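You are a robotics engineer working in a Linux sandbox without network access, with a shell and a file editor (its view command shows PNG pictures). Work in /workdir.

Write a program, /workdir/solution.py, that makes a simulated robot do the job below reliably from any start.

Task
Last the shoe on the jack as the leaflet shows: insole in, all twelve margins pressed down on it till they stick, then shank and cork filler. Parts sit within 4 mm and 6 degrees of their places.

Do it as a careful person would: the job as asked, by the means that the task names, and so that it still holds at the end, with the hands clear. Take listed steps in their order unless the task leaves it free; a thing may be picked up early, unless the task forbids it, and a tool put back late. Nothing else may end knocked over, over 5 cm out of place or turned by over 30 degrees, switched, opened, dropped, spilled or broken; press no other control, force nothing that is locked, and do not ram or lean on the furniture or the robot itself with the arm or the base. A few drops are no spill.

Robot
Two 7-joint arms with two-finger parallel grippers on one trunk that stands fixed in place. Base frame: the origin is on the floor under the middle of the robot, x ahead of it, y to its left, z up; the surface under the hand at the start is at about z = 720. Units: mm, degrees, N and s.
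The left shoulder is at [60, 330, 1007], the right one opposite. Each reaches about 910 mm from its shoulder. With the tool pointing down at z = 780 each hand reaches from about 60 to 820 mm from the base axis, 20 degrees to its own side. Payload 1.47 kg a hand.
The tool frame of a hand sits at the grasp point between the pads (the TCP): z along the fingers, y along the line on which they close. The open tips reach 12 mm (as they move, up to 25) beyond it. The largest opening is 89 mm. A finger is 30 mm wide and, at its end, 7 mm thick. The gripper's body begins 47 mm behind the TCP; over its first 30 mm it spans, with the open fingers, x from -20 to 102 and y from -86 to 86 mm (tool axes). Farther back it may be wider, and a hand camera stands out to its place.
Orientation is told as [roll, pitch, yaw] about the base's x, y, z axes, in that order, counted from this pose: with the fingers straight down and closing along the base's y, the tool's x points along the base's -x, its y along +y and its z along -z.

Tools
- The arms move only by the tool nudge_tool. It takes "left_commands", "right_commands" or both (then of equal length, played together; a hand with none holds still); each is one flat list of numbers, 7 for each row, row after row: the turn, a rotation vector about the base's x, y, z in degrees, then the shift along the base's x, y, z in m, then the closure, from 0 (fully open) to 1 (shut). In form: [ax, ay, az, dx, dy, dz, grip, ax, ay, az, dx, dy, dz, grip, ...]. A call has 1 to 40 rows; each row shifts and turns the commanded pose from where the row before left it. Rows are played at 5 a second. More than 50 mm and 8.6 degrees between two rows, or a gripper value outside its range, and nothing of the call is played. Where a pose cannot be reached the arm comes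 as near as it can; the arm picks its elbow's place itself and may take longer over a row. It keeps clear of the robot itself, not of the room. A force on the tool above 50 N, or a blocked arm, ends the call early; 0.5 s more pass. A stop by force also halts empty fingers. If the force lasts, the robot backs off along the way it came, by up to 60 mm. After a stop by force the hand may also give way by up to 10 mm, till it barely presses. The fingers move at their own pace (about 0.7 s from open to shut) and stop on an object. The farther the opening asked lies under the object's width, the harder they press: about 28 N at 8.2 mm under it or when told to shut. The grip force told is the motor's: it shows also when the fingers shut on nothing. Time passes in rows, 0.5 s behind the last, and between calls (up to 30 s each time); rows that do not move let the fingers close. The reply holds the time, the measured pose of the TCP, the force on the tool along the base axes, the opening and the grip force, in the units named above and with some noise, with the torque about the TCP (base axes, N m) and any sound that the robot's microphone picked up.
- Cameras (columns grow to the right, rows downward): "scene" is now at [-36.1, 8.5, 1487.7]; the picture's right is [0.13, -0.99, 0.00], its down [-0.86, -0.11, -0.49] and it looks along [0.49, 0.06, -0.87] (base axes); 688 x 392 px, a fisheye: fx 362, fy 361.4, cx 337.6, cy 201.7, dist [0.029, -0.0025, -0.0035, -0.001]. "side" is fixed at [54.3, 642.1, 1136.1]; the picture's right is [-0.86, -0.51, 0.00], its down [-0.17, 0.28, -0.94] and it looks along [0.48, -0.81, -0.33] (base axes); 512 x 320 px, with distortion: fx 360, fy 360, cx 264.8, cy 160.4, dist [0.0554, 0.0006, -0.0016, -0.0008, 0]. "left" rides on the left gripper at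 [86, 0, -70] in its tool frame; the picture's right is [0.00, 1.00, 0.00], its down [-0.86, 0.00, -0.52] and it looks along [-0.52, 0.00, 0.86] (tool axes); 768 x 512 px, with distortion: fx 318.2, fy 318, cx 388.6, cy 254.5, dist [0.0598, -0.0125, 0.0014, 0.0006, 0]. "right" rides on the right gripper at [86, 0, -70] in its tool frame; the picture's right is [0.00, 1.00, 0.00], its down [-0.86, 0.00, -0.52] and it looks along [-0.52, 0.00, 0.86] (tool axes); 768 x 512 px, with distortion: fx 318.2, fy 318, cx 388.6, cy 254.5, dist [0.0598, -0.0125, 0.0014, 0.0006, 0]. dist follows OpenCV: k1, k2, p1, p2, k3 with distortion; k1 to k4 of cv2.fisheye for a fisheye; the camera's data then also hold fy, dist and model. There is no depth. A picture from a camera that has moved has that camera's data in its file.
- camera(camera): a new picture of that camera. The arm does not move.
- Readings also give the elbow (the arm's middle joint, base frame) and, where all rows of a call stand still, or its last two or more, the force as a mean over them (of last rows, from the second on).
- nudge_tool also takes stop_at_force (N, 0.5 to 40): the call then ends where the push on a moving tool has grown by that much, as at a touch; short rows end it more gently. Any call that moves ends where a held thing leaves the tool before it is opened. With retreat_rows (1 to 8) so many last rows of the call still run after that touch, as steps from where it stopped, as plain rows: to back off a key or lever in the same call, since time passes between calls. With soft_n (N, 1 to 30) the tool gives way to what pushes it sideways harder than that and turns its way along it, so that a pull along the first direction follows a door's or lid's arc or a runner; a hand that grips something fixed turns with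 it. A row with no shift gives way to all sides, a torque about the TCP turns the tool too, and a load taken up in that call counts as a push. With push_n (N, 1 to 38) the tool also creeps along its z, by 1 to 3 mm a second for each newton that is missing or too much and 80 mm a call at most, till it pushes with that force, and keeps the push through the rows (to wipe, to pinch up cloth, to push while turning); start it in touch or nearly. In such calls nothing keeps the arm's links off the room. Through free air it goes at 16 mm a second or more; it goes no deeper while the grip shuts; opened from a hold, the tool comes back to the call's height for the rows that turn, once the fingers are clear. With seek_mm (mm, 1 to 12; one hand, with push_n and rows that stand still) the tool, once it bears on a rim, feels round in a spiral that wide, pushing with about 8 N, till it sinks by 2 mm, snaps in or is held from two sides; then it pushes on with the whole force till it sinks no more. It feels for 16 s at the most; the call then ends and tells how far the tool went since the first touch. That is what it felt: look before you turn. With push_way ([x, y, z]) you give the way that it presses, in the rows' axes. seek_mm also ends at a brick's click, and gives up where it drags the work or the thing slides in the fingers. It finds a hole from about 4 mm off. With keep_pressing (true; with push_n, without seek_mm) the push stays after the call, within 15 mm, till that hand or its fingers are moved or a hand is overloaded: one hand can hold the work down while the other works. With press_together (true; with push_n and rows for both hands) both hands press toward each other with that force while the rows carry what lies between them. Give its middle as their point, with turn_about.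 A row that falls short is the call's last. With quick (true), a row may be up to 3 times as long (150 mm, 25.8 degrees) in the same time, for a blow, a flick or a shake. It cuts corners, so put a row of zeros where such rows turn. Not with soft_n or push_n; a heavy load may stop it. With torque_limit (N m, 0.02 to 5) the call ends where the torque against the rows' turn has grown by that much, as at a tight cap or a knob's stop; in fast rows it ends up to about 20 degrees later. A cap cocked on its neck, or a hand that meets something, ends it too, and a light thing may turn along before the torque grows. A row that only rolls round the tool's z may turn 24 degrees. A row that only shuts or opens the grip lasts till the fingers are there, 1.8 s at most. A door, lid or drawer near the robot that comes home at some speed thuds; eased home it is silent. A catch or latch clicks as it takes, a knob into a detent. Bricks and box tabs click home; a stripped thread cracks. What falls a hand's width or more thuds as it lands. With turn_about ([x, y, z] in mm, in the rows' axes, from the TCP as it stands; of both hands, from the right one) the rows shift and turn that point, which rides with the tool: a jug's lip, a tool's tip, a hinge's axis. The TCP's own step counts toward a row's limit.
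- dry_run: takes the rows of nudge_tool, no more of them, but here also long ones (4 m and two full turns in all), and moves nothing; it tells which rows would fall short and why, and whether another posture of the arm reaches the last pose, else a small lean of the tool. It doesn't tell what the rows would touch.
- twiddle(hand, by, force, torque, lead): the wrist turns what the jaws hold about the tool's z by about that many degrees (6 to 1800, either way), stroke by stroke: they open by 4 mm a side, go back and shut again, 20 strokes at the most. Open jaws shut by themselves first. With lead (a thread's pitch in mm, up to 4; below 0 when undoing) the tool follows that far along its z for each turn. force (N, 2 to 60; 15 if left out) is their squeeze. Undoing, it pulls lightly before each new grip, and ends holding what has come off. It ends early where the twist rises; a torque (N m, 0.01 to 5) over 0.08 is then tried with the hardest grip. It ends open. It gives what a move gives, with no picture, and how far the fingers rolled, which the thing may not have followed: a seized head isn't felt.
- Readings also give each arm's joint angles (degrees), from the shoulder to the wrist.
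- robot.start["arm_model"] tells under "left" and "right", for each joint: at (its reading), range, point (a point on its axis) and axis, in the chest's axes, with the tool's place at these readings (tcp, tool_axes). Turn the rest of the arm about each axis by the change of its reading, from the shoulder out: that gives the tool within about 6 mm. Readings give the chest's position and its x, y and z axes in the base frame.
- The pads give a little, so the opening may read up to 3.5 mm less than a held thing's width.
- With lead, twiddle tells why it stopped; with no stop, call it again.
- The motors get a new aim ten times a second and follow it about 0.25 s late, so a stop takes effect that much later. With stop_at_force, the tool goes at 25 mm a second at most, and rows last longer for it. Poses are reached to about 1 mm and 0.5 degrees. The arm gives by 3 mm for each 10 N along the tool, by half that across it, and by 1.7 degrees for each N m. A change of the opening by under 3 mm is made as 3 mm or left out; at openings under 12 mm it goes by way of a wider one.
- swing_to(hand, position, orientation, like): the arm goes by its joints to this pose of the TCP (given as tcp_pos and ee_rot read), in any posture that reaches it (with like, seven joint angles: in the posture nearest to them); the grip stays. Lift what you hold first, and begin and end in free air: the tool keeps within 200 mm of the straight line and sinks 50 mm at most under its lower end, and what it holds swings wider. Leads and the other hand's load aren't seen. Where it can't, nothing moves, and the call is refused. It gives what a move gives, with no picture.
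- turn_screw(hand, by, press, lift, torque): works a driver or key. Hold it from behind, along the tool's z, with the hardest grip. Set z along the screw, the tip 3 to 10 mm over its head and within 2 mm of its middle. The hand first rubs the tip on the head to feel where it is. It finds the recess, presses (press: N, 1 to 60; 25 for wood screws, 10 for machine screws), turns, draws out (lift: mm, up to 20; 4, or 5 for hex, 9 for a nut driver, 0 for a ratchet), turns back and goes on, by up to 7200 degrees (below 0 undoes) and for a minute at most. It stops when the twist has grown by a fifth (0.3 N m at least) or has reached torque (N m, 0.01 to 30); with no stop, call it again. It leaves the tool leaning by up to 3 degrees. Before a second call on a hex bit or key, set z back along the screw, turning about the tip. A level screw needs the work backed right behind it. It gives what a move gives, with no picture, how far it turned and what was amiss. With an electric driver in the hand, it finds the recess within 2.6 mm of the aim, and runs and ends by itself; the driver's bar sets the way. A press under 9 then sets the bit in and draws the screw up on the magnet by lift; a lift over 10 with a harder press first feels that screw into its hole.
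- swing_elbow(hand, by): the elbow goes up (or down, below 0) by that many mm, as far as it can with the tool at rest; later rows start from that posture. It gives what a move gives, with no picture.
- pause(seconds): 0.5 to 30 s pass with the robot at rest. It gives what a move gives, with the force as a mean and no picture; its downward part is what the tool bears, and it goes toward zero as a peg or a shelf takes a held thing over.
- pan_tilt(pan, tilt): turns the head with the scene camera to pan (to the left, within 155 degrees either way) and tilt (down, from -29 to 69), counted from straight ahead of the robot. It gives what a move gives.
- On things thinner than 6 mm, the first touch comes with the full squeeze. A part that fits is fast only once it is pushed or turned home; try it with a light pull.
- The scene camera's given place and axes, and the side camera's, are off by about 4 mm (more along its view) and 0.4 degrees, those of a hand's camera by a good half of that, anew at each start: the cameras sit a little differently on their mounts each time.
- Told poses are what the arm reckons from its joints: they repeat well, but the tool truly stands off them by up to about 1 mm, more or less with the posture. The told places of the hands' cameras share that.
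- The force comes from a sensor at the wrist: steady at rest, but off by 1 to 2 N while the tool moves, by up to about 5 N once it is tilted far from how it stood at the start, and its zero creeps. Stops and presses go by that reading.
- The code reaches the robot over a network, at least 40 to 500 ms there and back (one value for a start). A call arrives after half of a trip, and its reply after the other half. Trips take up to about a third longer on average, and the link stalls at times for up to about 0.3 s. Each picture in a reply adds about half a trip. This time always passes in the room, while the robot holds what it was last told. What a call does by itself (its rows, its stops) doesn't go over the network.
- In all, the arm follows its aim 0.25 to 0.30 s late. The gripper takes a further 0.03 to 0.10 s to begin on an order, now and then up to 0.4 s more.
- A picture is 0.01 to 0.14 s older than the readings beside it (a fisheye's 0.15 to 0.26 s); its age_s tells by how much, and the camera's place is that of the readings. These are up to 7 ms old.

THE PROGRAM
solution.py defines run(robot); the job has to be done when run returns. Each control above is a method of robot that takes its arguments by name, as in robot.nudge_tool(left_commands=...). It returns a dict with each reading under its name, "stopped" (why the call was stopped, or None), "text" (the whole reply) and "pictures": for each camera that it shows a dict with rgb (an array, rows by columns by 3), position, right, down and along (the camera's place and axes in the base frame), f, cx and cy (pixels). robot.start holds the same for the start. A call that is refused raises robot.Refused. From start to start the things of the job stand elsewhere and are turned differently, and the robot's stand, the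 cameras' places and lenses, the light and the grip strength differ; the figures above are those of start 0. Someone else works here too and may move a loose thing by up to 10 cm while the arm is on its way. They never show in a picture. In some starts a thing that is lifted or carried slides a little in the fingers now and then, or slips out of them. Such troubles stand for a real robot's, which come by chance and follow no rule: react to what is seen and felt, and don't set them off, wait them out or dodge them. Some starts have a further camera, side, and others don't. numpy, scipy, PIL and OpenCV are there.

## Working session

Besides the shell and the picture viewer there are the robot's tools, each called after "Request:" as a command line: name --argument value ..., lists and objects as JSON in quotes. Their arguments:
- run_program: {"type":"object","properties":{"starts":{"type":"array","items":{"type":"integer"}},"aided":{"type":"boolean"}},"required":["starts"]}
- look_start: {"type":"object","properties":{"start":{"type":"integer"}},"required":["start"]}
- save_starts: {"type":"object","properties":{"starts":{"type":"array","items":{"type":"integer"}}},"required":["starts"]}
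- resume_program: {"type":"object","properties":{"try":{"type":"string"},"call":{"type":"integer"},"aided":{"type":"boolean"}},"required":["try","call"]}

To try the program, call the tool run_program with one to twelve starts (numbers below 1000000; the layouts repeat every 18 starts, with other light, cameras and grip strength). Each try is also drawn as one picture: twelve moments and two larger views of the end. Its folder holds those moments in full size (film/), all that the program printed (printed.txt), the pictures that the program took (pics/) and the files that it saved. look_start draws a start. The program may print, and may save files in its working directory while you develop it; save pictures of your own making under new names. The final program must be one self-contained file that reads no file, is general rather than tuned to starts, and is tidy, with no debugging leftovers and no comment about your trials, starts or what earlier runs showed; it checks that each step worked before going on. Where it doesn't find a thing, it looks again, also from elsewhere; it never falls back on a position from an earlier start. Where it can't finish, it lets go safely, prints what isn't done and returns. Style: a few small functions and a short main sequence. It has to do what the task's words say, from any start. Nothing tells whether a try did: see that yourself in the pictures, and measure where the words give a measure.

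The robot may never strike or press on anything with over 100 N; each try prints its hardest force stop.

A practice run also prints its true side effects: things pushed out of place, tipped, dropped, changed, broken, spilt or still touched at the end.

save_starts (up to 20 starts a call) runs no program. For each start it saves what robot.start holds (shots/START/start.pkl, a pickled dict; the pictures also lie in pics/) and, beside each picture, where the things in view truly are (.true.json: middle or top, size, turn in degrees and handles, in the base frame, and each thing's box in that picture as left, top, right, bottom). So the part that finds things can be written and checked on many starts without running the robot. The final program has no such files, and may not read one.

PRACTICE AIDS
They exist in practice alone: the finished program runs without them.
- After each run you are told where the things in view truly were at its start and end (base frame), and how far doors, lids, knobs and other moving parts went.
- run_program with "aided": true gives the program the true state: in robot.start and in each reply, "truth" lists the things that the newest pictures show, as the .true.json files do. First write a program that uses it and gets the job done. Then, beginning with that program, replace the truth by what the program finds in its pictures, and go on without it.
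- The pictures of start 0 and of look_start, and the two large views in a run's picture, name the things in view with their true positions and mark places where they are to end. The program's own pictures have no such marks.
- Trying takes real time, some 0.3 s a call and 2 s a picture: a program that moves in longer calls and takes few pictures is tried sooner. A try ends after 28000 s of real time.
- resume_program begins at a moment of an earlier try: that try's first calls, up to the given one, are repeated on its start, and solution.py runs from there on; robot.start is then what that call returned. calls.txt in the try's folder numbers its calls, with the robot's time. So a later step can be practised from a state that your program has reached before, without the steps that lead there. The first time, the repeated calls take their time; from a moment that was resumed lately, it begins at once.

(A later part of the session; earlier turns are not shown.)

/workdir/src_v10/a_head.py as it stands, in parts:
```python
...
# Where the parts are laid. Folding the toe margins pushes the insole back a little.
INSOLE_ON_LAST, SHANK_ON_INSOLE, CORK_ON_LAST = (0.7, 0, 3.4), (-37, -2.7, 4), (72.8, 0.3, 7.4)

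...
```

View /tmp/e64.png

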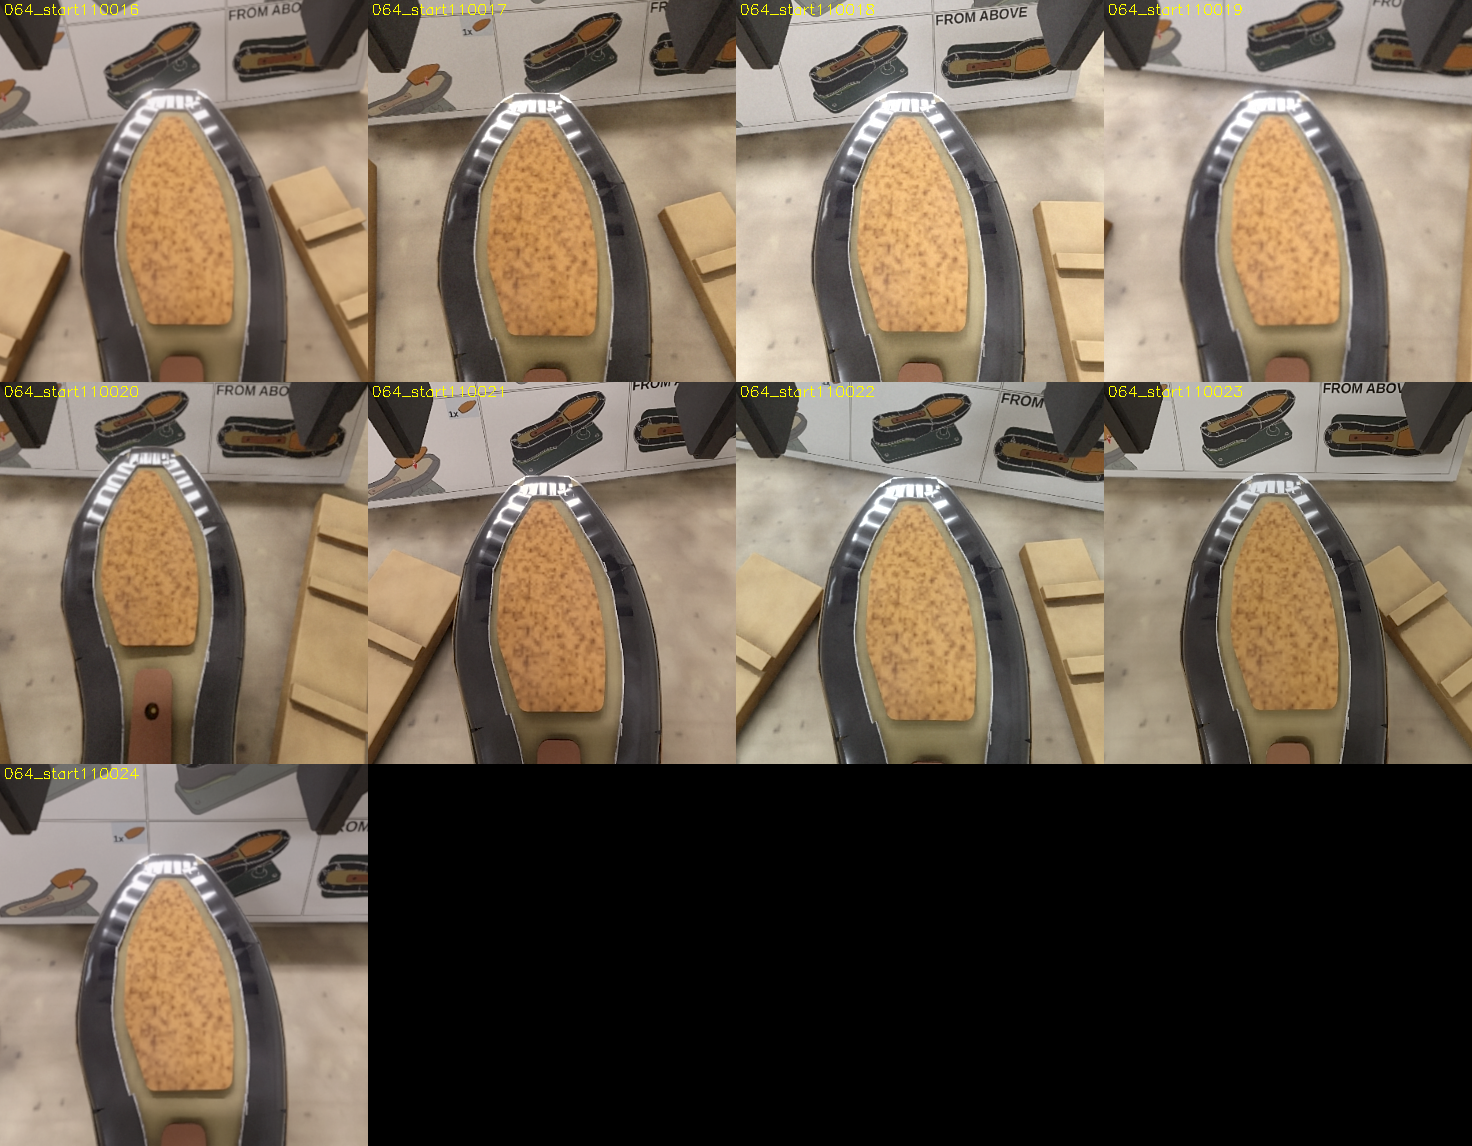

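View /tmp/e65.png

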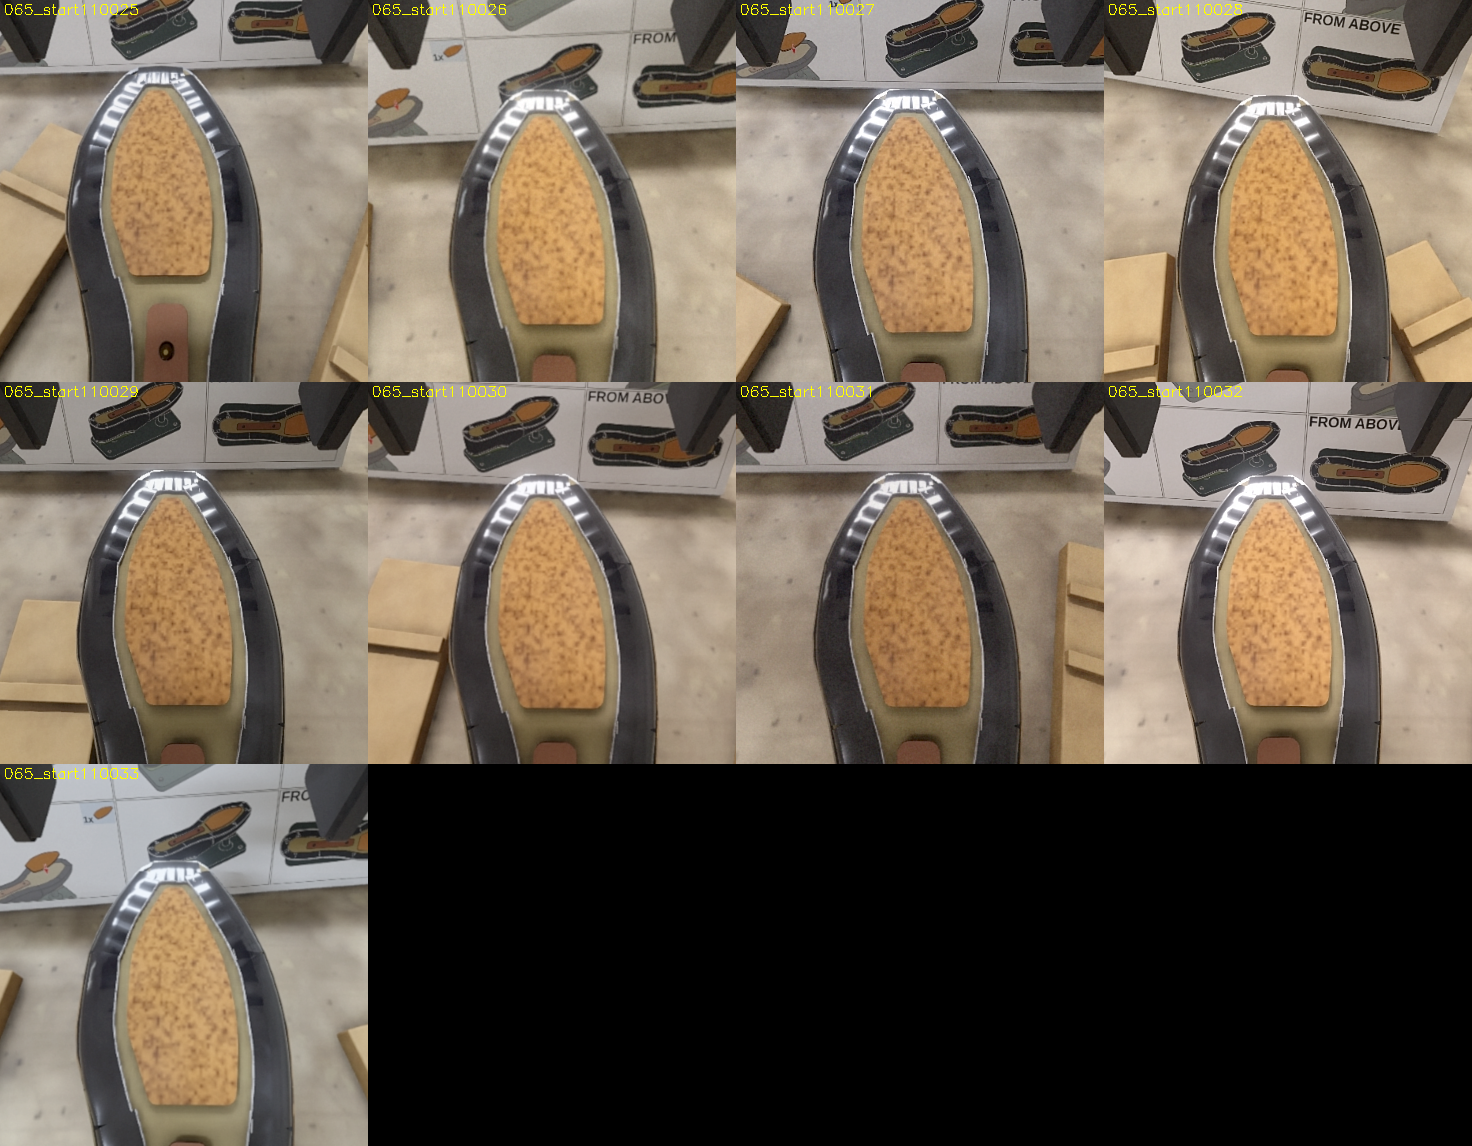

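```bash
cd /workdir && head -12 runs/064_start110021/calls.txt | cut -c1-220; for d in runs/06[345]_*; do echo $d calls $(wc -l < $d/calls.txt) pics $(ls $d/pics/*.png | wc -l) scene $(ls $d/pics/*scene.png | wc -l) push $(grep -c push_n $d/calls.txt); done
```

```text
1 2.0 s nudge_tool
2 3.5 s swing_to
3 6.1 s nudge_tool
4 7.5 s swing_to
5 7.8 s camera
6 10.2 s dry_run
7 13.1 s nudge_tool
8 13.4 s camera
9 14.4 s dry_run
10 16.5 s nudge_tool
11 16.9 s camera
12 18.9 s dry_run
runs/063_start100012 calls 253 pics 46 scene 5 push 0
runs/064_start110016 calls 232 pics 44 scene 5 push 0
runs/064_start110017 calls 216 pics 42 scene 5 push 0
runs/064_start110018 calls 232 pics 44 scene 5 push 0
runs/064_start110019 calls 218 pics 42 scene 5 push 0
runs/064_start110020 calls 258 pics 46 scene 5 push 0
runs/064_start110021 calls 279 pics 51 scene 5 push 0
runs/064_start110022 calls 241 pics 45 scene 5 push 0
runs/064_start110023 calls 247 pics 44 scene 5 push 0
runs/064_start110024 calls 217 pics 42 scene 5 push 0
runs/065_start110025 calls 224 pics 42 scene 5 push 0
runs/065_start110026 calls 216 pics 42 scene 5 push 0
runs/065_start110027 calls 231 pics 44 scene 5 push 0
runs/065_start110028 calls 232 pics 44 scene 5 push 0
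runs/065_start110029 calls 231 pics 44 scene 5 push 0
runs/065_start110030 calls 225 pics 43 scene 5 push 0
runs/065_start110031 calls 217 pics 42 scene 5 push 0
runs/065_start110032 calls 217 pics 42 scene 5 push 0
runs/065_start110033 calls 227 pics 43 scene 5 push 0
```

View /workdir/runs/064_start110021/film.png

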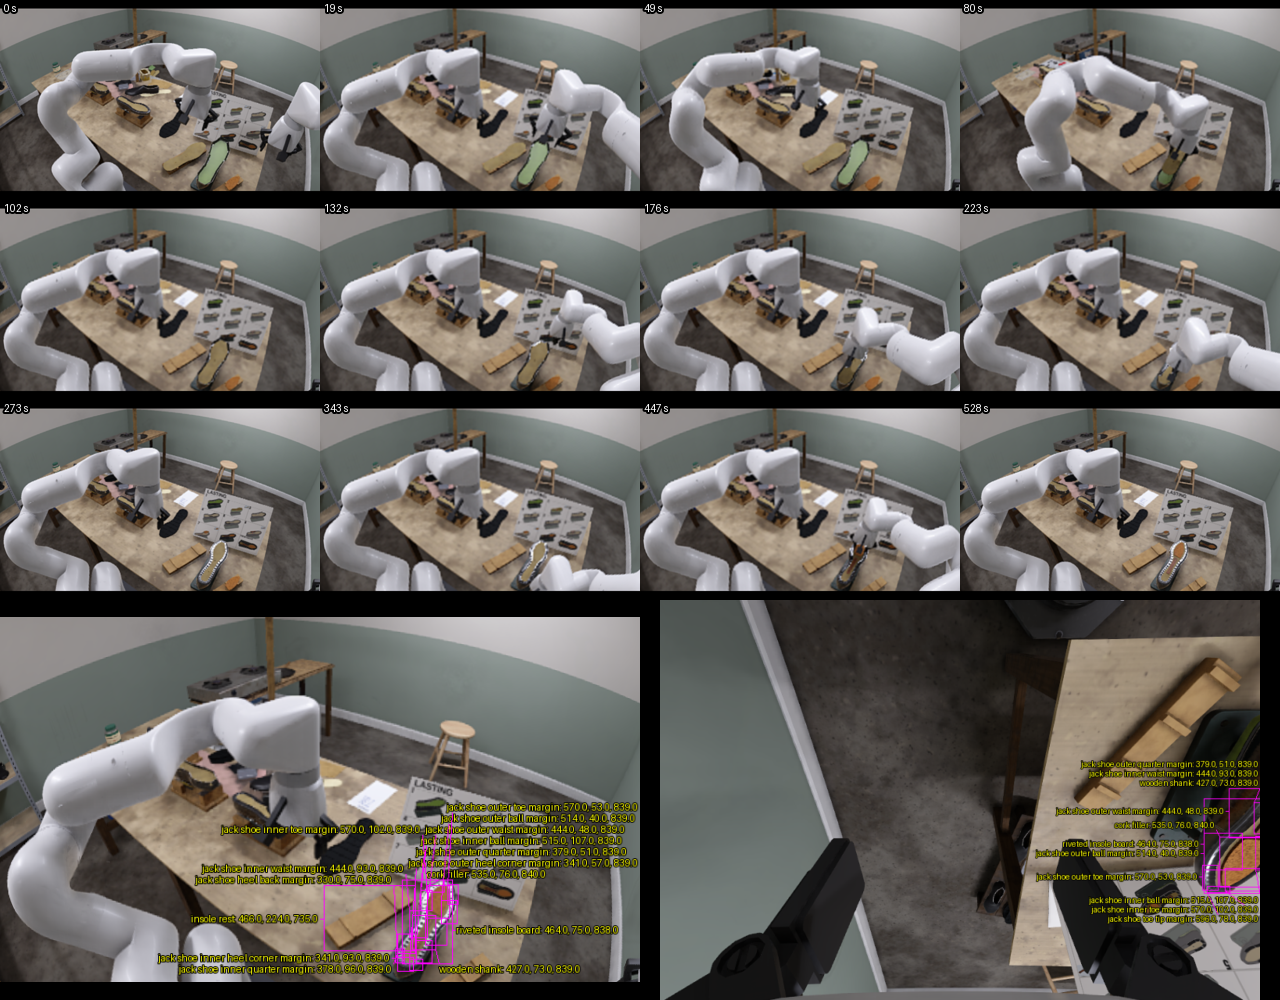

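```bash
cd /workdir && python3 - <<'E'
import glob,sys,cv2,numpy as np
ims=[]
for pat in ('*50014','048*60019','*80025','*100016','*110018','*110020','*110021','*110031'):
    d=sorted(glob.glob('runs/'+pat))[0]
    P=sorted(f for f in glob.glob(d+'/pics/*.png') if 'left' in f[-10:] or 'right' in f[-10:])
    im=cv2.rotate(cv2.imread(P[-1]),cv2.ROTATE_180)[190:490,285:465].copy();im=cv2.resize(im,None,fx=1.1,fy=1.1);cv2.putText(im,d[5:],(3,14),0,.5,(0,255,255));ims.append(im)
cv2.imwrite('/tmp/a.png',np.hstack(ims))
E
tail -42 runs/064_start110021/calls.txt | awk '{printf "%s:%s ",$2,substr($4,1,3)}'; echo;  tail -42 runs/064_start110020/calls.txt | awk '{printf "%s:%s ",$2,substr($4,1,3)}'
```

```text
442.4:nud 442.8:cam 447.1:nud 448.4:nud 450.3:nud 452.2:nud 455.5:nud 458.8:nud 461.7:nud 463.2:nud 463.6:dry 465.1:nud 465.5:cam 468.5:nud 471.6:nud 474.9:nud 477.8:nud 479.7:nud 482.0:nud 482.3:dry 484.0:nud 484.3:cam 486.6:nud 489.6:nud 493.1:nud 496.0:nud 498.1:nud 499.6:nud 500.0:dry 502.2:nud 502.6:cam 505.5:nud 508.6:nud 511.7:nud 514.6:nud 516.7:nud 518.2:nud 518.6:dry 520.1:nud 520.5:cam 525.7:nud 527.8:swi 
440.9:cam 446.5:nud 446.9:cam 450.3:nud 452.9:nud 453.3:cam 456.6:nud 457.1:cam 461.3:nud 462.8:nud 464.8:nud 466.7:nud 470.1:nud 473.7:nud 476.8:nud 478.4:nud 478.8:dry 479.2:dry 480.8:nud 481.2:cam 483.8:nud 486.9:nud 490.6:nud 493.6:nud 495.6:nud 497.2:nud 497.7:dry 498.2:dry 499.8:nud 500.3:cam 502.9:nud 506.2:nud 509.8:nud 512.7:nud 514.9:nud 516.6:nud 517.0:dry 517.4:dry 519.5:nud 519.9:cam 524.5:nud 526.0:swi 
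```

View /tmp/a.png

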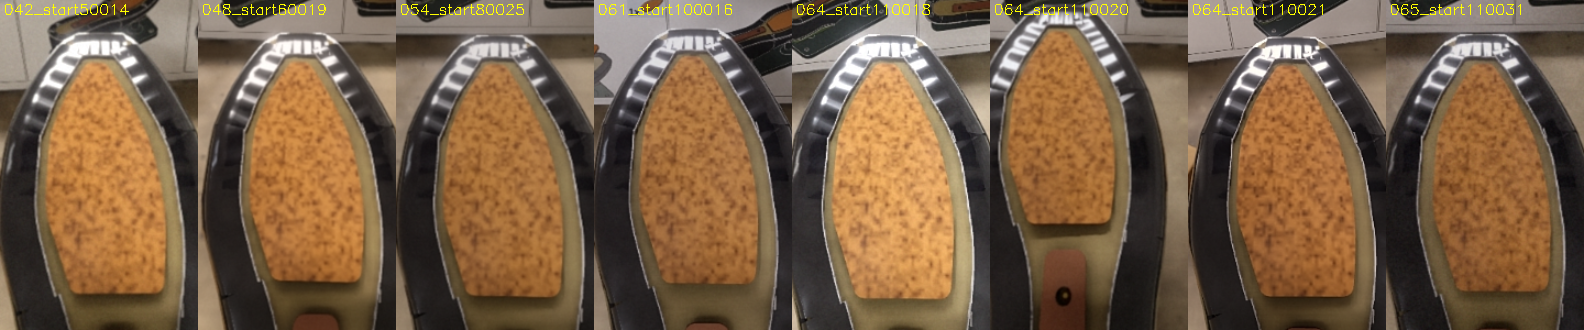

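```bash
cd /workdir && sed -i 's/(72.8, 0.3, 7.4)/(72.8, -0.4, 7.4)/' src/a_head.py && bash dev/build.sh && diff /tmp/final_v10.py solution.py; cp -r src src_v11; cp solution.py /tmp/final_v11.py
```

```text
63c63
< INSOLE_ON_LAST, SHANK_ON_INSOLE, CORK_ON_LAST = (0.7, 0, 3.4), (-37, -2.7, 4), (72.8, 0.3, 7.4)
---
> INSOLE_ON_LAST, SHANK_ON_INSOLE, CORK_ON_LAST = (0.7, 0, 3.4), (-37, -2.7, 4), (72.8, -0.4, 7.4)
```

Request:
run_program --starts '[110018,110020,110021]'

```text
start 110018: the program ran to its end; ended at 376 s after 231 calls; force stops 0; side effects: none; picture: runs/066_start110018/film.png
truly, at the start (base frame, mm): riveted insole board middle [376.0, 118.0, 754.0], turned 16.0 degrees; wooden shank middle [309.0, -188.0, 752.0], turned 0.0 degrees; cork filler middle [456.0, -189.0, 752.0], turned 0.0 degrees; jack shoe inner ball margin middle [462.0, -28.0, 849.0], turned to 102.0 degrees (shut 0.0, open 102.0); jack shoe inner toe margin middle [525.0, -36.0, 847.0], turned to 102.0 degrees (shut 0.0, open 102.0); jack shoe inner waist margin middle [393.0, -42.0, 848.0], turned to 102.0 degrees (shut 0.0, open 102.0); jack shoe inner quarter margin middle [329.0, -41.0, 847.0], turned to 102.0 degrees (shut 0.0, open 102.0); jack shoe toe tip margin middle [558.0, -72.0, 846.0], turned to 102.0 degrees (shut 0.0, open 102.0); jack shoe outer toe margin middle [525.0, -108.0, 847.0], turned to 102.0 degrees (shut 0.0, open 102.0); jack shoe outer ball margin middle [464.0, -124.0, 848.0], turned to 102.0 degrees (shut 0.0, open 102.0); jack shoe outer waist margin middle [393.0, -115.0, 847.0], turned to 102.0 degrees (shut 0.0, open 102.0); jack shoe inner heel corner margin middle [284.0, -44.0, 847.0], turned to 102.0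 degrees (shut 0.0, open 102.0); jack shoe outer quarter margin middle [329.0, -111.0, 846.0], turned to 102.0 degrees (shut 0.0, open 102.0); jack shoe heel back margin middle [266.0, -75.0, 847.0], turned to 102.0 degrees (shut 0.0, open 102.0); jack shoe outer heel corner margin middle [284.0, -105.0, 847.0], turned to 102.0 degrees (shut 0.0, open 102.0); insole rest middle [375.0, 119.0, 735.0], turned 16.0 degrees
truly, at the end (base frame, mm): riveted insole board middle [414.0, -75.0, 838.0], turned -1.0 degrees; wooden shank middle [377.0, -77.0, 839.0], turned -1.0 degrees; cork filler middle [484.0, -76.0, 839.0], turned 0.0 degrees; jack shoe outer quarter margin middle [329.0, -98.0, 839.0], turned to 0.5 degrees (shut 0.0, open 102.0); jack shoe outer waist margin middle [394.0, -102.0, 839.0], turned to 0.5 degrees (shut 0.0, open 102.0); jack shoe outer heel corner margin middle [291.0, -93.0, 839.0], turned to 0.5 degrees (shut 0.0, open 102.0); jack shoe outer ball margin middle [464.0, -109.0, 839.0], turned to 0.5 degrees (shut 0.0, open 102.0); jack shoe heel back margin middle [280.0, -75.0, 839.0], turned to 0.5 degrees (shut 0.0, open 102.0); filler rest middle [392.0, -201.0, 735.0], turned 0.0 degrees; jack shoe inner heel corner margin middle [291.0, -57.0, 839.0], turned to 0.5 degrees (shut 0.0, open 102.0); jack shoe inner quarter margin middle [328.0, -54.0, 839.0], turned to 0.5 degrees (shut 0.0, open 102.0); jack shoe inner waist margin middle [394.0, -57.0, 839.0], turned to 0.5 degrees (shut 0.0, open 102.0); lasted black shoe middle [515.0, 540.0, 786.0], turned -90.0 degrees; jack shoe outer toe margin middle [520.0, -97.0, 839.0], turned to 0.5 degrees (shut 0.0, open 102.0); jack shoe inner ball margin middle [465.0, -43.0, 839.0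], turned to 0.5 degrees (shut 0.0, open 102.0); insole rest middle [375.0, 119.0, 735.0], turned 16.0 degrees
truly, parts that move: jack shoe inner ball margin turns from 0 (shut) to 102 (open) degrees: 102 at the start, -0 to 102 on the way, 0.5 at the end; jack shoe inner toe margin turns from 0 (shut) to 102 (open) degrees: 102 at the start, -0 to 102 on the way, 0.5 at the end; jack shoe inner waist margin turns from 0 (shut) to 102 (open) degrees: 102 at the start, -0 to 109.1 on the way, 0.5 at the end; jack shoe inner quarter margin turns from 0 (shut) to 102 (open) degrees: 102 at the start, -0 to 102 on the way, 0.5 at the end; jack shoe toe tip margin turns from 0 (shut) to 102 (open) degrees: 102 at the start, -0 to 102 on the way, 0.5 at the end; jack shoe outer toe margin turns from 0 (shut) to 102 (open) degrees: 102 at the start, -0 to 102.1 on the way, 0.5 at the end; jack shoe outer ball margin turns from 0 (shut) to 102 (open) degrees: 102 at the start, -0 to 102 on the way, 0.5 at the end; jack shoe outer waist margin turns from 0 (shut) to 102 (open) degrees: 102 at the start, -0 to 108.3 on the way, 0.5 at the end

start 110020: the program ran to its end; ended at 476 s after 238 calls; force stops 0; side effects: none; picture: runs/066_start110020/film.png
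truly, at the start (base frame, mm): riveted insole board middle [496.0, 140.0, 754.0], turned 27.0 degrees; wooden shank middle [529.0, -76.0, 752.0], turned -21.0 degrees; cork filler middle [666.0, -129.0, 752.0], turned -21.0 degrees; jack shoe outer heel corner margin middle [434.0, -5.0, 847.0], turned to 102.0 degrees (shut 0.0, open 102.0); jack shoe inner heel corner margin middle [434.0, 56.0, 847.0], turned to 102.0 degrees (shut 0.0, open 102.0); jack shoe outer quarter margin middle [478.0, -11.0, 846.0], turned to 102.0 degrees (shut 0.0, open 102.0); jack shoe heel back margin middle [416.0, 25.0, 847.0], turned to 102.0 degrees (shut 0.0, open 102.0); jack shoe inner quarter margin middle [479.0, 59.0, 847.0], turned to 102.0 degrees (shut 0.0, open 102.0); jack shoe outer waist margin middle [543.0, -15.0, 847.0], turned to 102.0 degrees (shut 0.0, open 102.0); jack shoe inner waist margin middle [543.0, 57.0, 848.0], turned to 102.0 degrees (shut 0.0, open 102.0); jack shoe outer ball margin middle [614.0, -24.0, 848.0], turned to 102.0 degrees (shut 0.0, open 102.0); jack shoe inner ball margin middle [612.0, 72.0, 849.0], turned to 102.0 degrees (shut 0.0, open 102.0); insole rest middle [496.0, 141.0, 735.0], turned 27.0 degrees; jack shoe outer toe margin middle [675.0, -9.0, 847.0], turned to 102.0 degrees (shut 0.0, open 102.0); filler rest middle [603.0, -105.0, 735.0], turned -21.0 degrees; jack shoe inner toe margin middle [675.0, 64.0, 847.0], turned to 102.0 degrees (shut 0.0, open 102.0)
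truly, at the end (base frame, mm): riveted insole board middle [563.0, 25.0, 838.0], turned -1.0 degrees; wooden shank middle [526.0, 23.0, 839.0], turned -1.0 degrees; cork filler middle [633.0, 24.0, 839.0], turned 0.0 degrees; jack shoe inner heel corner margin middle [441.0, 43.0, 839.0], turned to 0.5 degrees (shut 0.0, open 102.0); jack shoe inner quarter margin middle [478.0, 46.0, 839.0], turned to 0.5 degrees (shut 0.0, open 102.0); jack shoe heel back margin middle [430.0, 25.0, 839.0], turned to 0.5 degrees (shut 0.0, open 102.0); jack shoe outer heel corner margin middle [441.0, 7.0, 839.0], turned to 0.5 degrees (shut 0.0, open 102.0); insole rest middle [496.0, 141.0, 735.0], turned 27.0 degrees; jack shoe inner waist margin middle [544.0, 43.0, 839.0], turned to 0.5 degrees (shut 0.0, open 102.0); jack shoe outer quarter margin middle [479.0, 1.0, 839.0], turned to 0.5 degrees (shut 0.0, open 102.0)
truly, parts that move: jack shoe outer heel corner margin turns from 0 (shut) to 102 (open) degrees: 102 at the start, -0 to 102 on the way, 0.5 at the end; jack shoe inner heel corner margin turns from 0 (shut) to 102 (open) degrees: 102 at the start, -0 to 102 on the way, 0.5 at the end; jack shoe outer quarter margin turns from 0 (shut) to 102 (open) degrees: 102 at the start, -0 to 102 on the way, 0.5 at the end; jack shoe heel back margin turns from 0 (shut) to 102 (open) degrees: 102 at the start, -0 to 102 on the way, 0.5 at the end; jack shoe inner quarter margin turns from 0 (shut) to 102 (open) degrees: 102 at the start, -0 to 102 on the way, 0.5 at the end; jack shoe outer waist margin turns from 0 (shut) to 102 (open) degrees: 102 at the start, -0 to 116.3 on the way, 0.5 at the end; jack shoe inner waist margin turns from 0 (shut) to 102 (open) degrees: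 102 at the start, -0 to 113.7 on the way, 0.5 at the end; jack shoe outer ball margin turns from 0 (shut) to 102 (open) degrees: 102 at the start, -0 to 102 on the way, 0.5 at the end

start 110021: the program ran to its end; ended at 502 s after 267 calls; force stops 0; side effects: none; picture: runs/066_start110021/film.png
truly, at the start (base frame, mm): riveted insole board middle [466.0, 224.0, 754.0], turned -22.0 degrees; wooden shank middle [323.0, 6.0, 752.0], turned -28.0 degrees; cork filler middle [452.0, -63.0, 752.0], turned -28.0 degrees; jack shoe inner waist margin middle [443.0, 107.0, 848.0], turned to 102.0 degrees (shut 0.0, open 102.0); jack shoe inner quarter margin middle [379.0, 109.0, 847.0], turned to 102.0 degrees (shut 0.0, open 102.0); jack shoe inner ball margin middle [512.0, 122.0, 849.0], turned to 102.0 degrees (shut 0.0, open 102.0); jack shoe inner heel corner margin middle [334.0, 106.0, 847.0], turned to 102.0 degrees (shut 0.0, open 102.0); jack shoe outer waist margin middle [443.0, 35.0, 847.0], turned to 102.0 degrees (shut 0.0, open 102.0); jack shoe outer ball margin middle [514.0, 26.0, 848.0], turned to 102.0 degrees (shut 0.0, open 102.0); jack shoe heel back margin middle [316.0, 75.0, 847.0], turned to 102.0 degrees (shut 0.0, open 102.0); jack shoe outer quarter margin middle [378.0, 39.0, 846.0], turned to 102.0 degrees (shut 0.0, open 102.0); jack shoe outer heel corner margin middle [334.0, 45.0, 847.0], turned to 102.0 degrees (shut 0.0, open 102.0); jack shoe inner toe margin middle [575.0, 114.0, 847.0], turned to 102.0 degrees (shut 0.0, open 102.0); jack shoe outer toe margin middle [575.0, 41.0, 847.0], turned to 102.0 degrees (shut 0.0, open 102.0); jack shoe toe tip margin middle [608.0, 78.0, 846.0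], turned to 102.0 degrees (shut 0.0, open 102.0); insole rest middle [466.0, 224.0, 735.0], turned -22.0 degrees
truly, at the end (base frame, mm): riveted insole board middle [463.0, 75.0, 838.0], turned 0.0 degrees; wooden shank middle [426.0, 72.0, 839.0], turned 0.0 degrees; cork filler middle [536.0, 74.0, 839.0], turned 0.0 degrees; jack shoe inner heel corner margin middle [341.0, 93.0, 839.0], turned to 0.5 degrees (shut 0.0, open 102.0); jack shoe inner quarter margin middle [378.0, 96.0, 839.0], turned to 0.5 degrees (shut 0.0, open 102.0); jack shoe heel back margin middle [330.0, 75.0, 839.0], turned to 0.5 degrees (shut 0.0, open 102.0); jack shoe inner waist margin middle [444.0, 93.0, 839.0], turned to 0.5 degrees (shut 0.0, open 102.0); jack shoe outer heel corner margin middle [341.0, 57.0, 839.0], turned to 0.5 degrees (shut 0.0, open 102.0); jack shoe outer quarter margin middle [379.0, 51.0, 839.0], turned to 0.5 degrees (shut 0.0, open 102.0); insole rest middle [466.0, 225.0, 735.0], turned -22.0 degrees; jack shoe inner ball margin middle [515.0, 107.0, 839.0], turned to 0.5 degrees (shut 0.0, open 102.0); jack shoe outer waist margin middle [444.0, 48.0, 839.0], turned to 0.5 degrees (shut 0.0, open 102.0); jack shoe inner toe margin middle [570.0, 102.0, 839.0], turned to 0.5 degrees (shut 0.0, open 102.0); jack shoe outer ball margin middle [514.0, 40.0, 839.0], turned to 0.5 degrees (shut 0.0, open 102.0); jack shoe toe tip margin middle [596.0, 78.0, 839.0], turned to 0.5 degrees (shut 0.0, open 102.0); jack shoe outer toe margin middle [570.0, 53.0, 839.0], turned to 0.5 degrees (shut 0.0, open 102.0)
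truly, parts that move: jack shoe inner waist margin turns from 0 (shut) to 102 (open) degrees: 102 at the start, -0 to 115.9 on the way, 0.5 at the end; jack shoe inner quarter margin turns from 0 (shut) to 102 (open) degrees: 102 at the start, -0 to 102.1 on the way, 0.5 at the end; jack shoe inner ball margin turns from 0 (shut) to 102 (open) degrees: 102 at the start, -0 to 102 on the way, 0.5 at the end; jack shoe inner heel corner margin turns from 0 (shut) to 102 (open) degrees: 102 at the start, -0 to 102 on the way, 0.5 at the end; jack shoe outer waist margin turns from 0 (shut) to 102 (open) degrees: 102 at the start, -0 to 114.1 on the way, 0.5 at the end; jack shoe outer ball margin turns from 0 (shut) to 102 (open) degrees: 102 at the start, -0 to 102 on the way, 0.5 at the end; jack shoe heel back margin turns from 0 (shut) to 102 (open) degrees: 102 at the start, -0 to 102 on the way, 0.5 at the end; jack shoe outer quarter margin turns from 0 (shut) to 102 (open) degrees: 102 at the start, -0 to 102 on the way, 0.5 at the end
```

Request:
run_program --starts '[120006,120007,120010,120011,120012,120013,120015,120017,120018,120019,120021,120023]'

```text
start 120006: the program ran to its end; ended at 486 s after 231 calls; force stops 0; side effects: none; picture: runs/067_start120006/film.png
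truly, at the start (base frame, mm): riveted insole board middle [416.0, 130.0, 754.0], turned -17.0 degrees; wooden shank middle [392.0, -185.0, 752.0], turned 19.0 degrees; cork filler middle [531.0, -138.0, 752.0], turned 19.0 degrees; jack shoe inner quarter margin middle [379.0, 9.0, 847.0], turned to 102.0 degrees (shut 0.0, open 102.0); jack shoe inner heel corner margin middle [334.0, 6.0, 847.0], turned to 102.0 degrees (shut 0.0, open 102.0); jack shoe inner waist margin middle [443.0, 7.0, 848.0], turned to 102.0 degrees (shut 0.0, open 102.0); jack shoe heel back margin middle [316.0, -25.0, 847.0], turned to 102.0 degrees (shut 0.0, open 102.0); jack shoe inner ball margin middle [512.0, 22.0, 849.0], turned to 102.0 degrees (shut 0.0, open 102.0); jack shoe outer quarter margin middle [378.0, -61.0, 846.0], turned to 102.0 degrees (shut 0.0, open 102.0); jack shoe outer heel corner margin middle [334.0, -55.0, 847.0], turned to 102.0 degrees (shut 0.0, open 102.0); jack shoe outer waist margin middle [443.0, -65.0, 847.0], turned to 102.0 degrees (shut 0.0, open 102.0); jack shoe outer ball margin middle [514.0, -74.0, 848.0], turned to 102.0 degrees (shut 0.0, open 102.0); jack shoe inner toe margin middle [575.0, 14.0, 847.0], turned to 102.0 degrees (shut 0.0, open 102.0); jack shoe outer toe margin middle [575.0, -59.0, 847.0], turned to 102.0 degrees (shut 0.0, open 102.0); jack shoe toe tip margin middle [608.0, -22.0, 846.0], turned to 102.0 degrees (shut 0.0, open 102.0); insole rest middle [416.0, 131.0, 735.0], turned -17.0 degrees
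truly, at the end (base frame, mm): riveted insole board middle [463.0, -25.0, 838.0], turned -1.0 degrees; wooden shank middle [427.0, -27.0, 839.0], turned -1.0 degrees; cork filler middle [535.0, -25.0, 839.0], turned 0.0 degrees; jack shoe outer quarter margin middle [379.0, -49.0, 839.0], turned to 0.5 degrees (shut 0.0, open 102.0); jack shoe outer heel corner margin middle [341.0, -43.0, 839.0], turned to 0.5 degrees (shut 0.0, open 102.0); jack shoe outer waist margin middle [444.0, -52.0, 839.0], turned to 0.5 degrees (shut 0.0, open 102.0); jack shoe heel back margin middle [330.0, -25.0, 839.0], turned to 0.5 degrees (shut 0.0, open 102.0); filler rest middle [460.0, -167.0, 735.0], turned 19.0 degrees; insole rest middle [416.0, 131.0, 735.0], turned -17.0 degrees; jack shoe inner heel corner margin middle [341.0, -7.0, 839.0], turned to 0.5 degrees (shut 0.0, open 102.0); jack shoe outer ball margin middle [514.0, -60.0, 839.0], turned to 0.5 degrees (shut 0.0, open 102.0); jack shoe inner quarter margin middle [378.0, -4.0, 839.0], turned to 0.5 degrees (shut 0.0, open 102.0); jack shoe inner waist margin middle [444.0, -7.0, 839.0], turned to 0.6 degrees (shut 0.0, open 102.0); lasted black shoe middle [565.0, 590.0, 786.0], turned -90.0 degrees; jack shoe outer toe margin middle [570.0, -47.0, 839.0], turned to 0.5 degrees (shut 0.0, open 102.0); jack shoe inner ball margin middle [515.0, 7.0, 839.0], turned to 0.5 degrees (shut 0.0, open 102.0)
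truly, parts that move: jack shoe inner quarter margin turns from 0 (shut) to 102 (open) degrees: 102 at the start, -0 to 102 on the way, 0.5 at the end; jack shoe inner heel corner margin turns from 0 (shut) to 102 (open) degrees: 102 at the start, -0 to 102 on the way, 0.5 at the end; jack shoe inner waist margin turns from 0 (shut) to 102 (open) degrees: 102 at the start, -0 to 108 on the way, 0.6 at the end; jack shoe heel back margin turns from 0 (shut) to 102 (open) degrees: 102 at the start, -0 to 102 on the way, 0.5 at the end; jack shoe inner ball margin turns from 0 (shut) to 102 (open) degrees: 102 at the start, -0 to 102 on the way, 0.5 at the end; jack shoe outer quarter margin turns from 0 (shut) to 102 (open) degrees: 102 at the start, -0 to 102 on the way, 0.5 at the end; jack shoe outer heel corner margin turns from 0 (shut) to 102 (open) degrees: 102 at the start, -0 to 102 on the way, 0.5 at the end; jack shoe outer waist margin turns from 0 (shut) to 102 (open) degrees: 102 at the start, -0 to 104.7 on the way, 0.5 at the end

start 120007: the program ran to its end; ended at 358 s after 216 calls; force stops 0; side effects: none; picture: runs/067_start120007/film.png
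truly, at the start (base frame, mm): riveted insole board middle [428.0, 123.0, 754.0], turned 16.0 degrees; wooden shank middle [321.0, -200.0, 752.0], turned 16.0 degrees; cork filler middle [463.0, -161.0, 752.0], turned 16.0 degrees; jack shoe inner waist margin middle [393.0, 7.0, 848.0], turned to 102.0 degrees (shut 0.0, open 102.0); jack shoe inner quarter margin middle [329.0, 9.0, 847.0], turned to 102.0 degrees (shut 0.0, open 102.0); jack shoe inner ball margin middle [462.0, 22.0, 849.0], turned to 102.0 degrees (shut 0.0, open 102.0); jack shoe inner heel corner margin middle [284.0, 6.0, 847.0], turned to 102.0 degrees (shut 0.0, open 102.0); jack shoe outer waist margin middle [393.0, -65.0, 847.0], turned to 102.0 degrees (shut 0.0, open 102.0); jack shoe outer quarter margin middle [328.0, -61.0, 846.0], turned to 102.0 degrees (shut 0.0, open 102.0); jack shoe inner toe margin middle [525.0, 14.0, 847.0], turned to 102.0 degrees (shut 0.0, open 102.0); jack shoe heel back margin middle [266.0, -25.0, 847.0], turned to 102.0 degrees (shut 0.0, open 102.0); jack shoe outer heel corner margin middle [284.0, -55.0, 847.0], turned to 102.0 degrees (shut 0.0, open 102.0); jack shoe outer ball margin middle [464.0, -74.0, 848.0], turned to 102.0 degrees (shut 0.0, open 102.0); jack shoe outer toe margin middle [525.0, -59.0, 847.0], turned to 102.0 degrees (shut 0.0, open 102.0); jack shoe toe tip margin middle [558.0, -22.0, 846.0], turned to 102.0 degrees (shut 0.0, open 102.0); insole rest middle [428.0, 123.0, 735.0], turned 16.0 degrees
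truly, at the end (base frame, mm): riveted insole board middle [413.0, -25.0, 838.0], turned 0.0 degrees; wooden shank middle [376.0, -27.0, 839.0], turned 0.0 degrees; cork filler middle [485.0, -26.0, 839.0], turned 0.0 degrees; jack shoe outer quarter margin middle [329.0, -49.0, 839.0], turned to 0.5 degrees (shut 0.0, open 102.0); filler rest middle [398.0, -179.0, 735.0], turned 16.0 degrees; jack shoe outer waist margin middle [394.0, -52.0, 839.0], turned to 0.5 degrees (shut 0.0, open 102.0); jack shoe outer heel corner margin middle [291.0, -43.0, 839.0], turned to 0.5 degrees (shut 0.0, open 102.0); jack shoe outer ball margin middle [464.0, -60.0, 839.0], turned to 0.5 degrees (shut 0.0, open 102.0); jack shoe heel back margin middle [280.0, -25.0, 839.0], turned to 0.5 degrees (shut 0.0, open 102.0); lasted black shoe middle [515.0, 590.0, 786.0], turned -90.0 degrees; jack shoe inner heel corner margin middle [291.0, -7.0, 839.0], turned to 0.5 degrees (shut 0.0, open 102.0); insole rest middle [428.0, 124.0, 735.0], turned 15.0 degrees; jack shoe inner quarter margin middle [328.0, -4.0, 839.0], turned to 0.5 degrees (shut 0.0, open 102.0); jack shoe inner waist margin middle [394.0, -7.0, 839.0], turned to 0.5 degrees (shut 0.0, open 102.0); jack shoe outer toe margin middle [520.0, -47.0, 839.0], turned to 0.5 degrees (shut 0.0, open 102.0); jack shoe inner ball margin middle [465.0, 7.0, 839.0], turned to 0.5 degrees (shut 0.0, open 102.0)
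truly, parts that move: jack shoe inner waist margin turns from 0 (shut) to 102 (open) degrees: 102 at the start, -0 to 113.5 on the way, 0.5 at the end; jack shoe inner quarter margin turns from 0 (shut) to 102 (open) degrees: 102 at the start, -0 to 102 on the way, 0.5 at the end; jack shoe inner ball margin turns from 0 (shut) to 102 (open) degrees: 102 at the start, -0 to 102 on the way, 0.5 at the end; jack shoe inner heel corner margin turns from 0 (shut) to 102 (open) degrees: 102 at the start, -0 to 102 on the way, 0.5 at the end; jack shoe outer waist margin turns from 0 (shut) to 102 (open) degrees: 102 at the start, -0 to 114.8 on the way, 0.5 at the end; jack shoe outer quarter margin turns from 0 (shut) to 102 (open) degrees: 102 at the start, -0 to 102 on the way, 0.5 at the end; jack shoe inner toe margin turns from 0 (shut) to 102 (open) degrees: 102 at the start, -0 to 102 on the way, 0.5 at the end; jack shoe heel back margin turns from 0 (shut) to 102 (open) degrees: 102 at the start, -0 to 102 on the way, 0.5 at the end

start 120010: the program ran to its end; ended at 401 s after 252 calls; force stops 0; side effects: none; picture: runs/067_start120010/film.png
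truly, at the start (base frame, mm): riveted insole board middle [496.0, 140.0, 754.0], turned 27.0 degrees; wooden shank middle [529.0, -76.0, 752.0], turned -21.0 degrees; cork filler middle [666.0, -129.0, 752.0], turned -21.0 degrees; jack shoe inner heel corner margin middle [434.0, 56.0, 847.0], turned to 102.0 degrees (shut 0.0, open 102.0); jack shoe inner quarter margin middle [479.0, 59.0, 847.0], turned to 102.0 degrees (shut 0.0, open 102.0); jack shoe heel back margin middle [416.0, 25.0, 847.0], turned to 102.0 degrees (shut 0.0, open 102.0); jack shoe inner waist margin middle [543.0, 57.0, 848.0], turned to 102.0 degrees (shut 0.0, open 102.0); jack shoe outer heel corner margin middle [434.0, -5.0, 847.0], turned to 102.0 degrees (shut 0.0, open 102.0); jack shoe outer quarter margin middle [478.0, -11.0, 846.0], turned to 102.0 degrees (shut 0.0, open 102.0); jack shoe inner ball margin middle [612.0, 72.0, 849.0], turned to 102.0 degrees (shut 0.0, open 102.0); jack shoe outer waist margin middle [543.0, -15.0, 847.0], turned to 102.0 degrees (shut 0.0, open 102.0); insole rest middle [496.0, 141.0, 735.0], turned 27.0 degrees; jack shoe inner toe margin middle [675.0, 64.0, 847.0], turned to 102.0 degrees (shut 0.0, open 102.0); jack shoe outer ball margin middle [614.0, -24.0, 848.0], turned to 102.0 degrees (shut 0.0, open 102.0); jack shoe outer toe margin middle [675.0, -9.0, 847.0], turned to 102.0 degrees (shut 0.0, open 102.0); jack shoe toe tip margin middle [708.0, 28.0, 846.0], turned to 102.0 degrees (shut 0.0, open 102.0)
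truly, at the end (base frame, mm): riveted insole board middle [562.0, 25.0, 838.0], turned -1.0 degrees; wooden shank middle [524.0, 23.0, 839.0], turned -1.0 degrees; cork filler middle [635.0, 23.0, 839.0], turned 0.0 degrees; jack shoe inner heel corner margin middle [441.0, 43.0, 839.0], turned to 0.5 degrees (shut 0.0, open 102.0); jack shoe inner quarter margin middle [478.0, 46.0, 839.0], turned to 0.5 degrees (shut 0.0, open 102.0); jack shoe heel back margin middle [430.0, 25.0, 839.0], turned to 0.5 degrees (shut 0.0, open 102.0); jack shoe outer heel corner margin middle [441.0, 7.0, 839.0], turned to 0.5 degrees (shut 0.0, open 102.0); insole rest middle [496.0, 141.0, 735.0], turned 27.0 degrees; jack shoe inner waist margin middle [544.0, 43.0, 839.0], turned to 0.5 degrees (shut 0.0, open 102.0); jack shoe outer quarter margin middle [479.0, 1.0, 839.0], turned to 0.5 degrees (shut 0.0, open 102.0)
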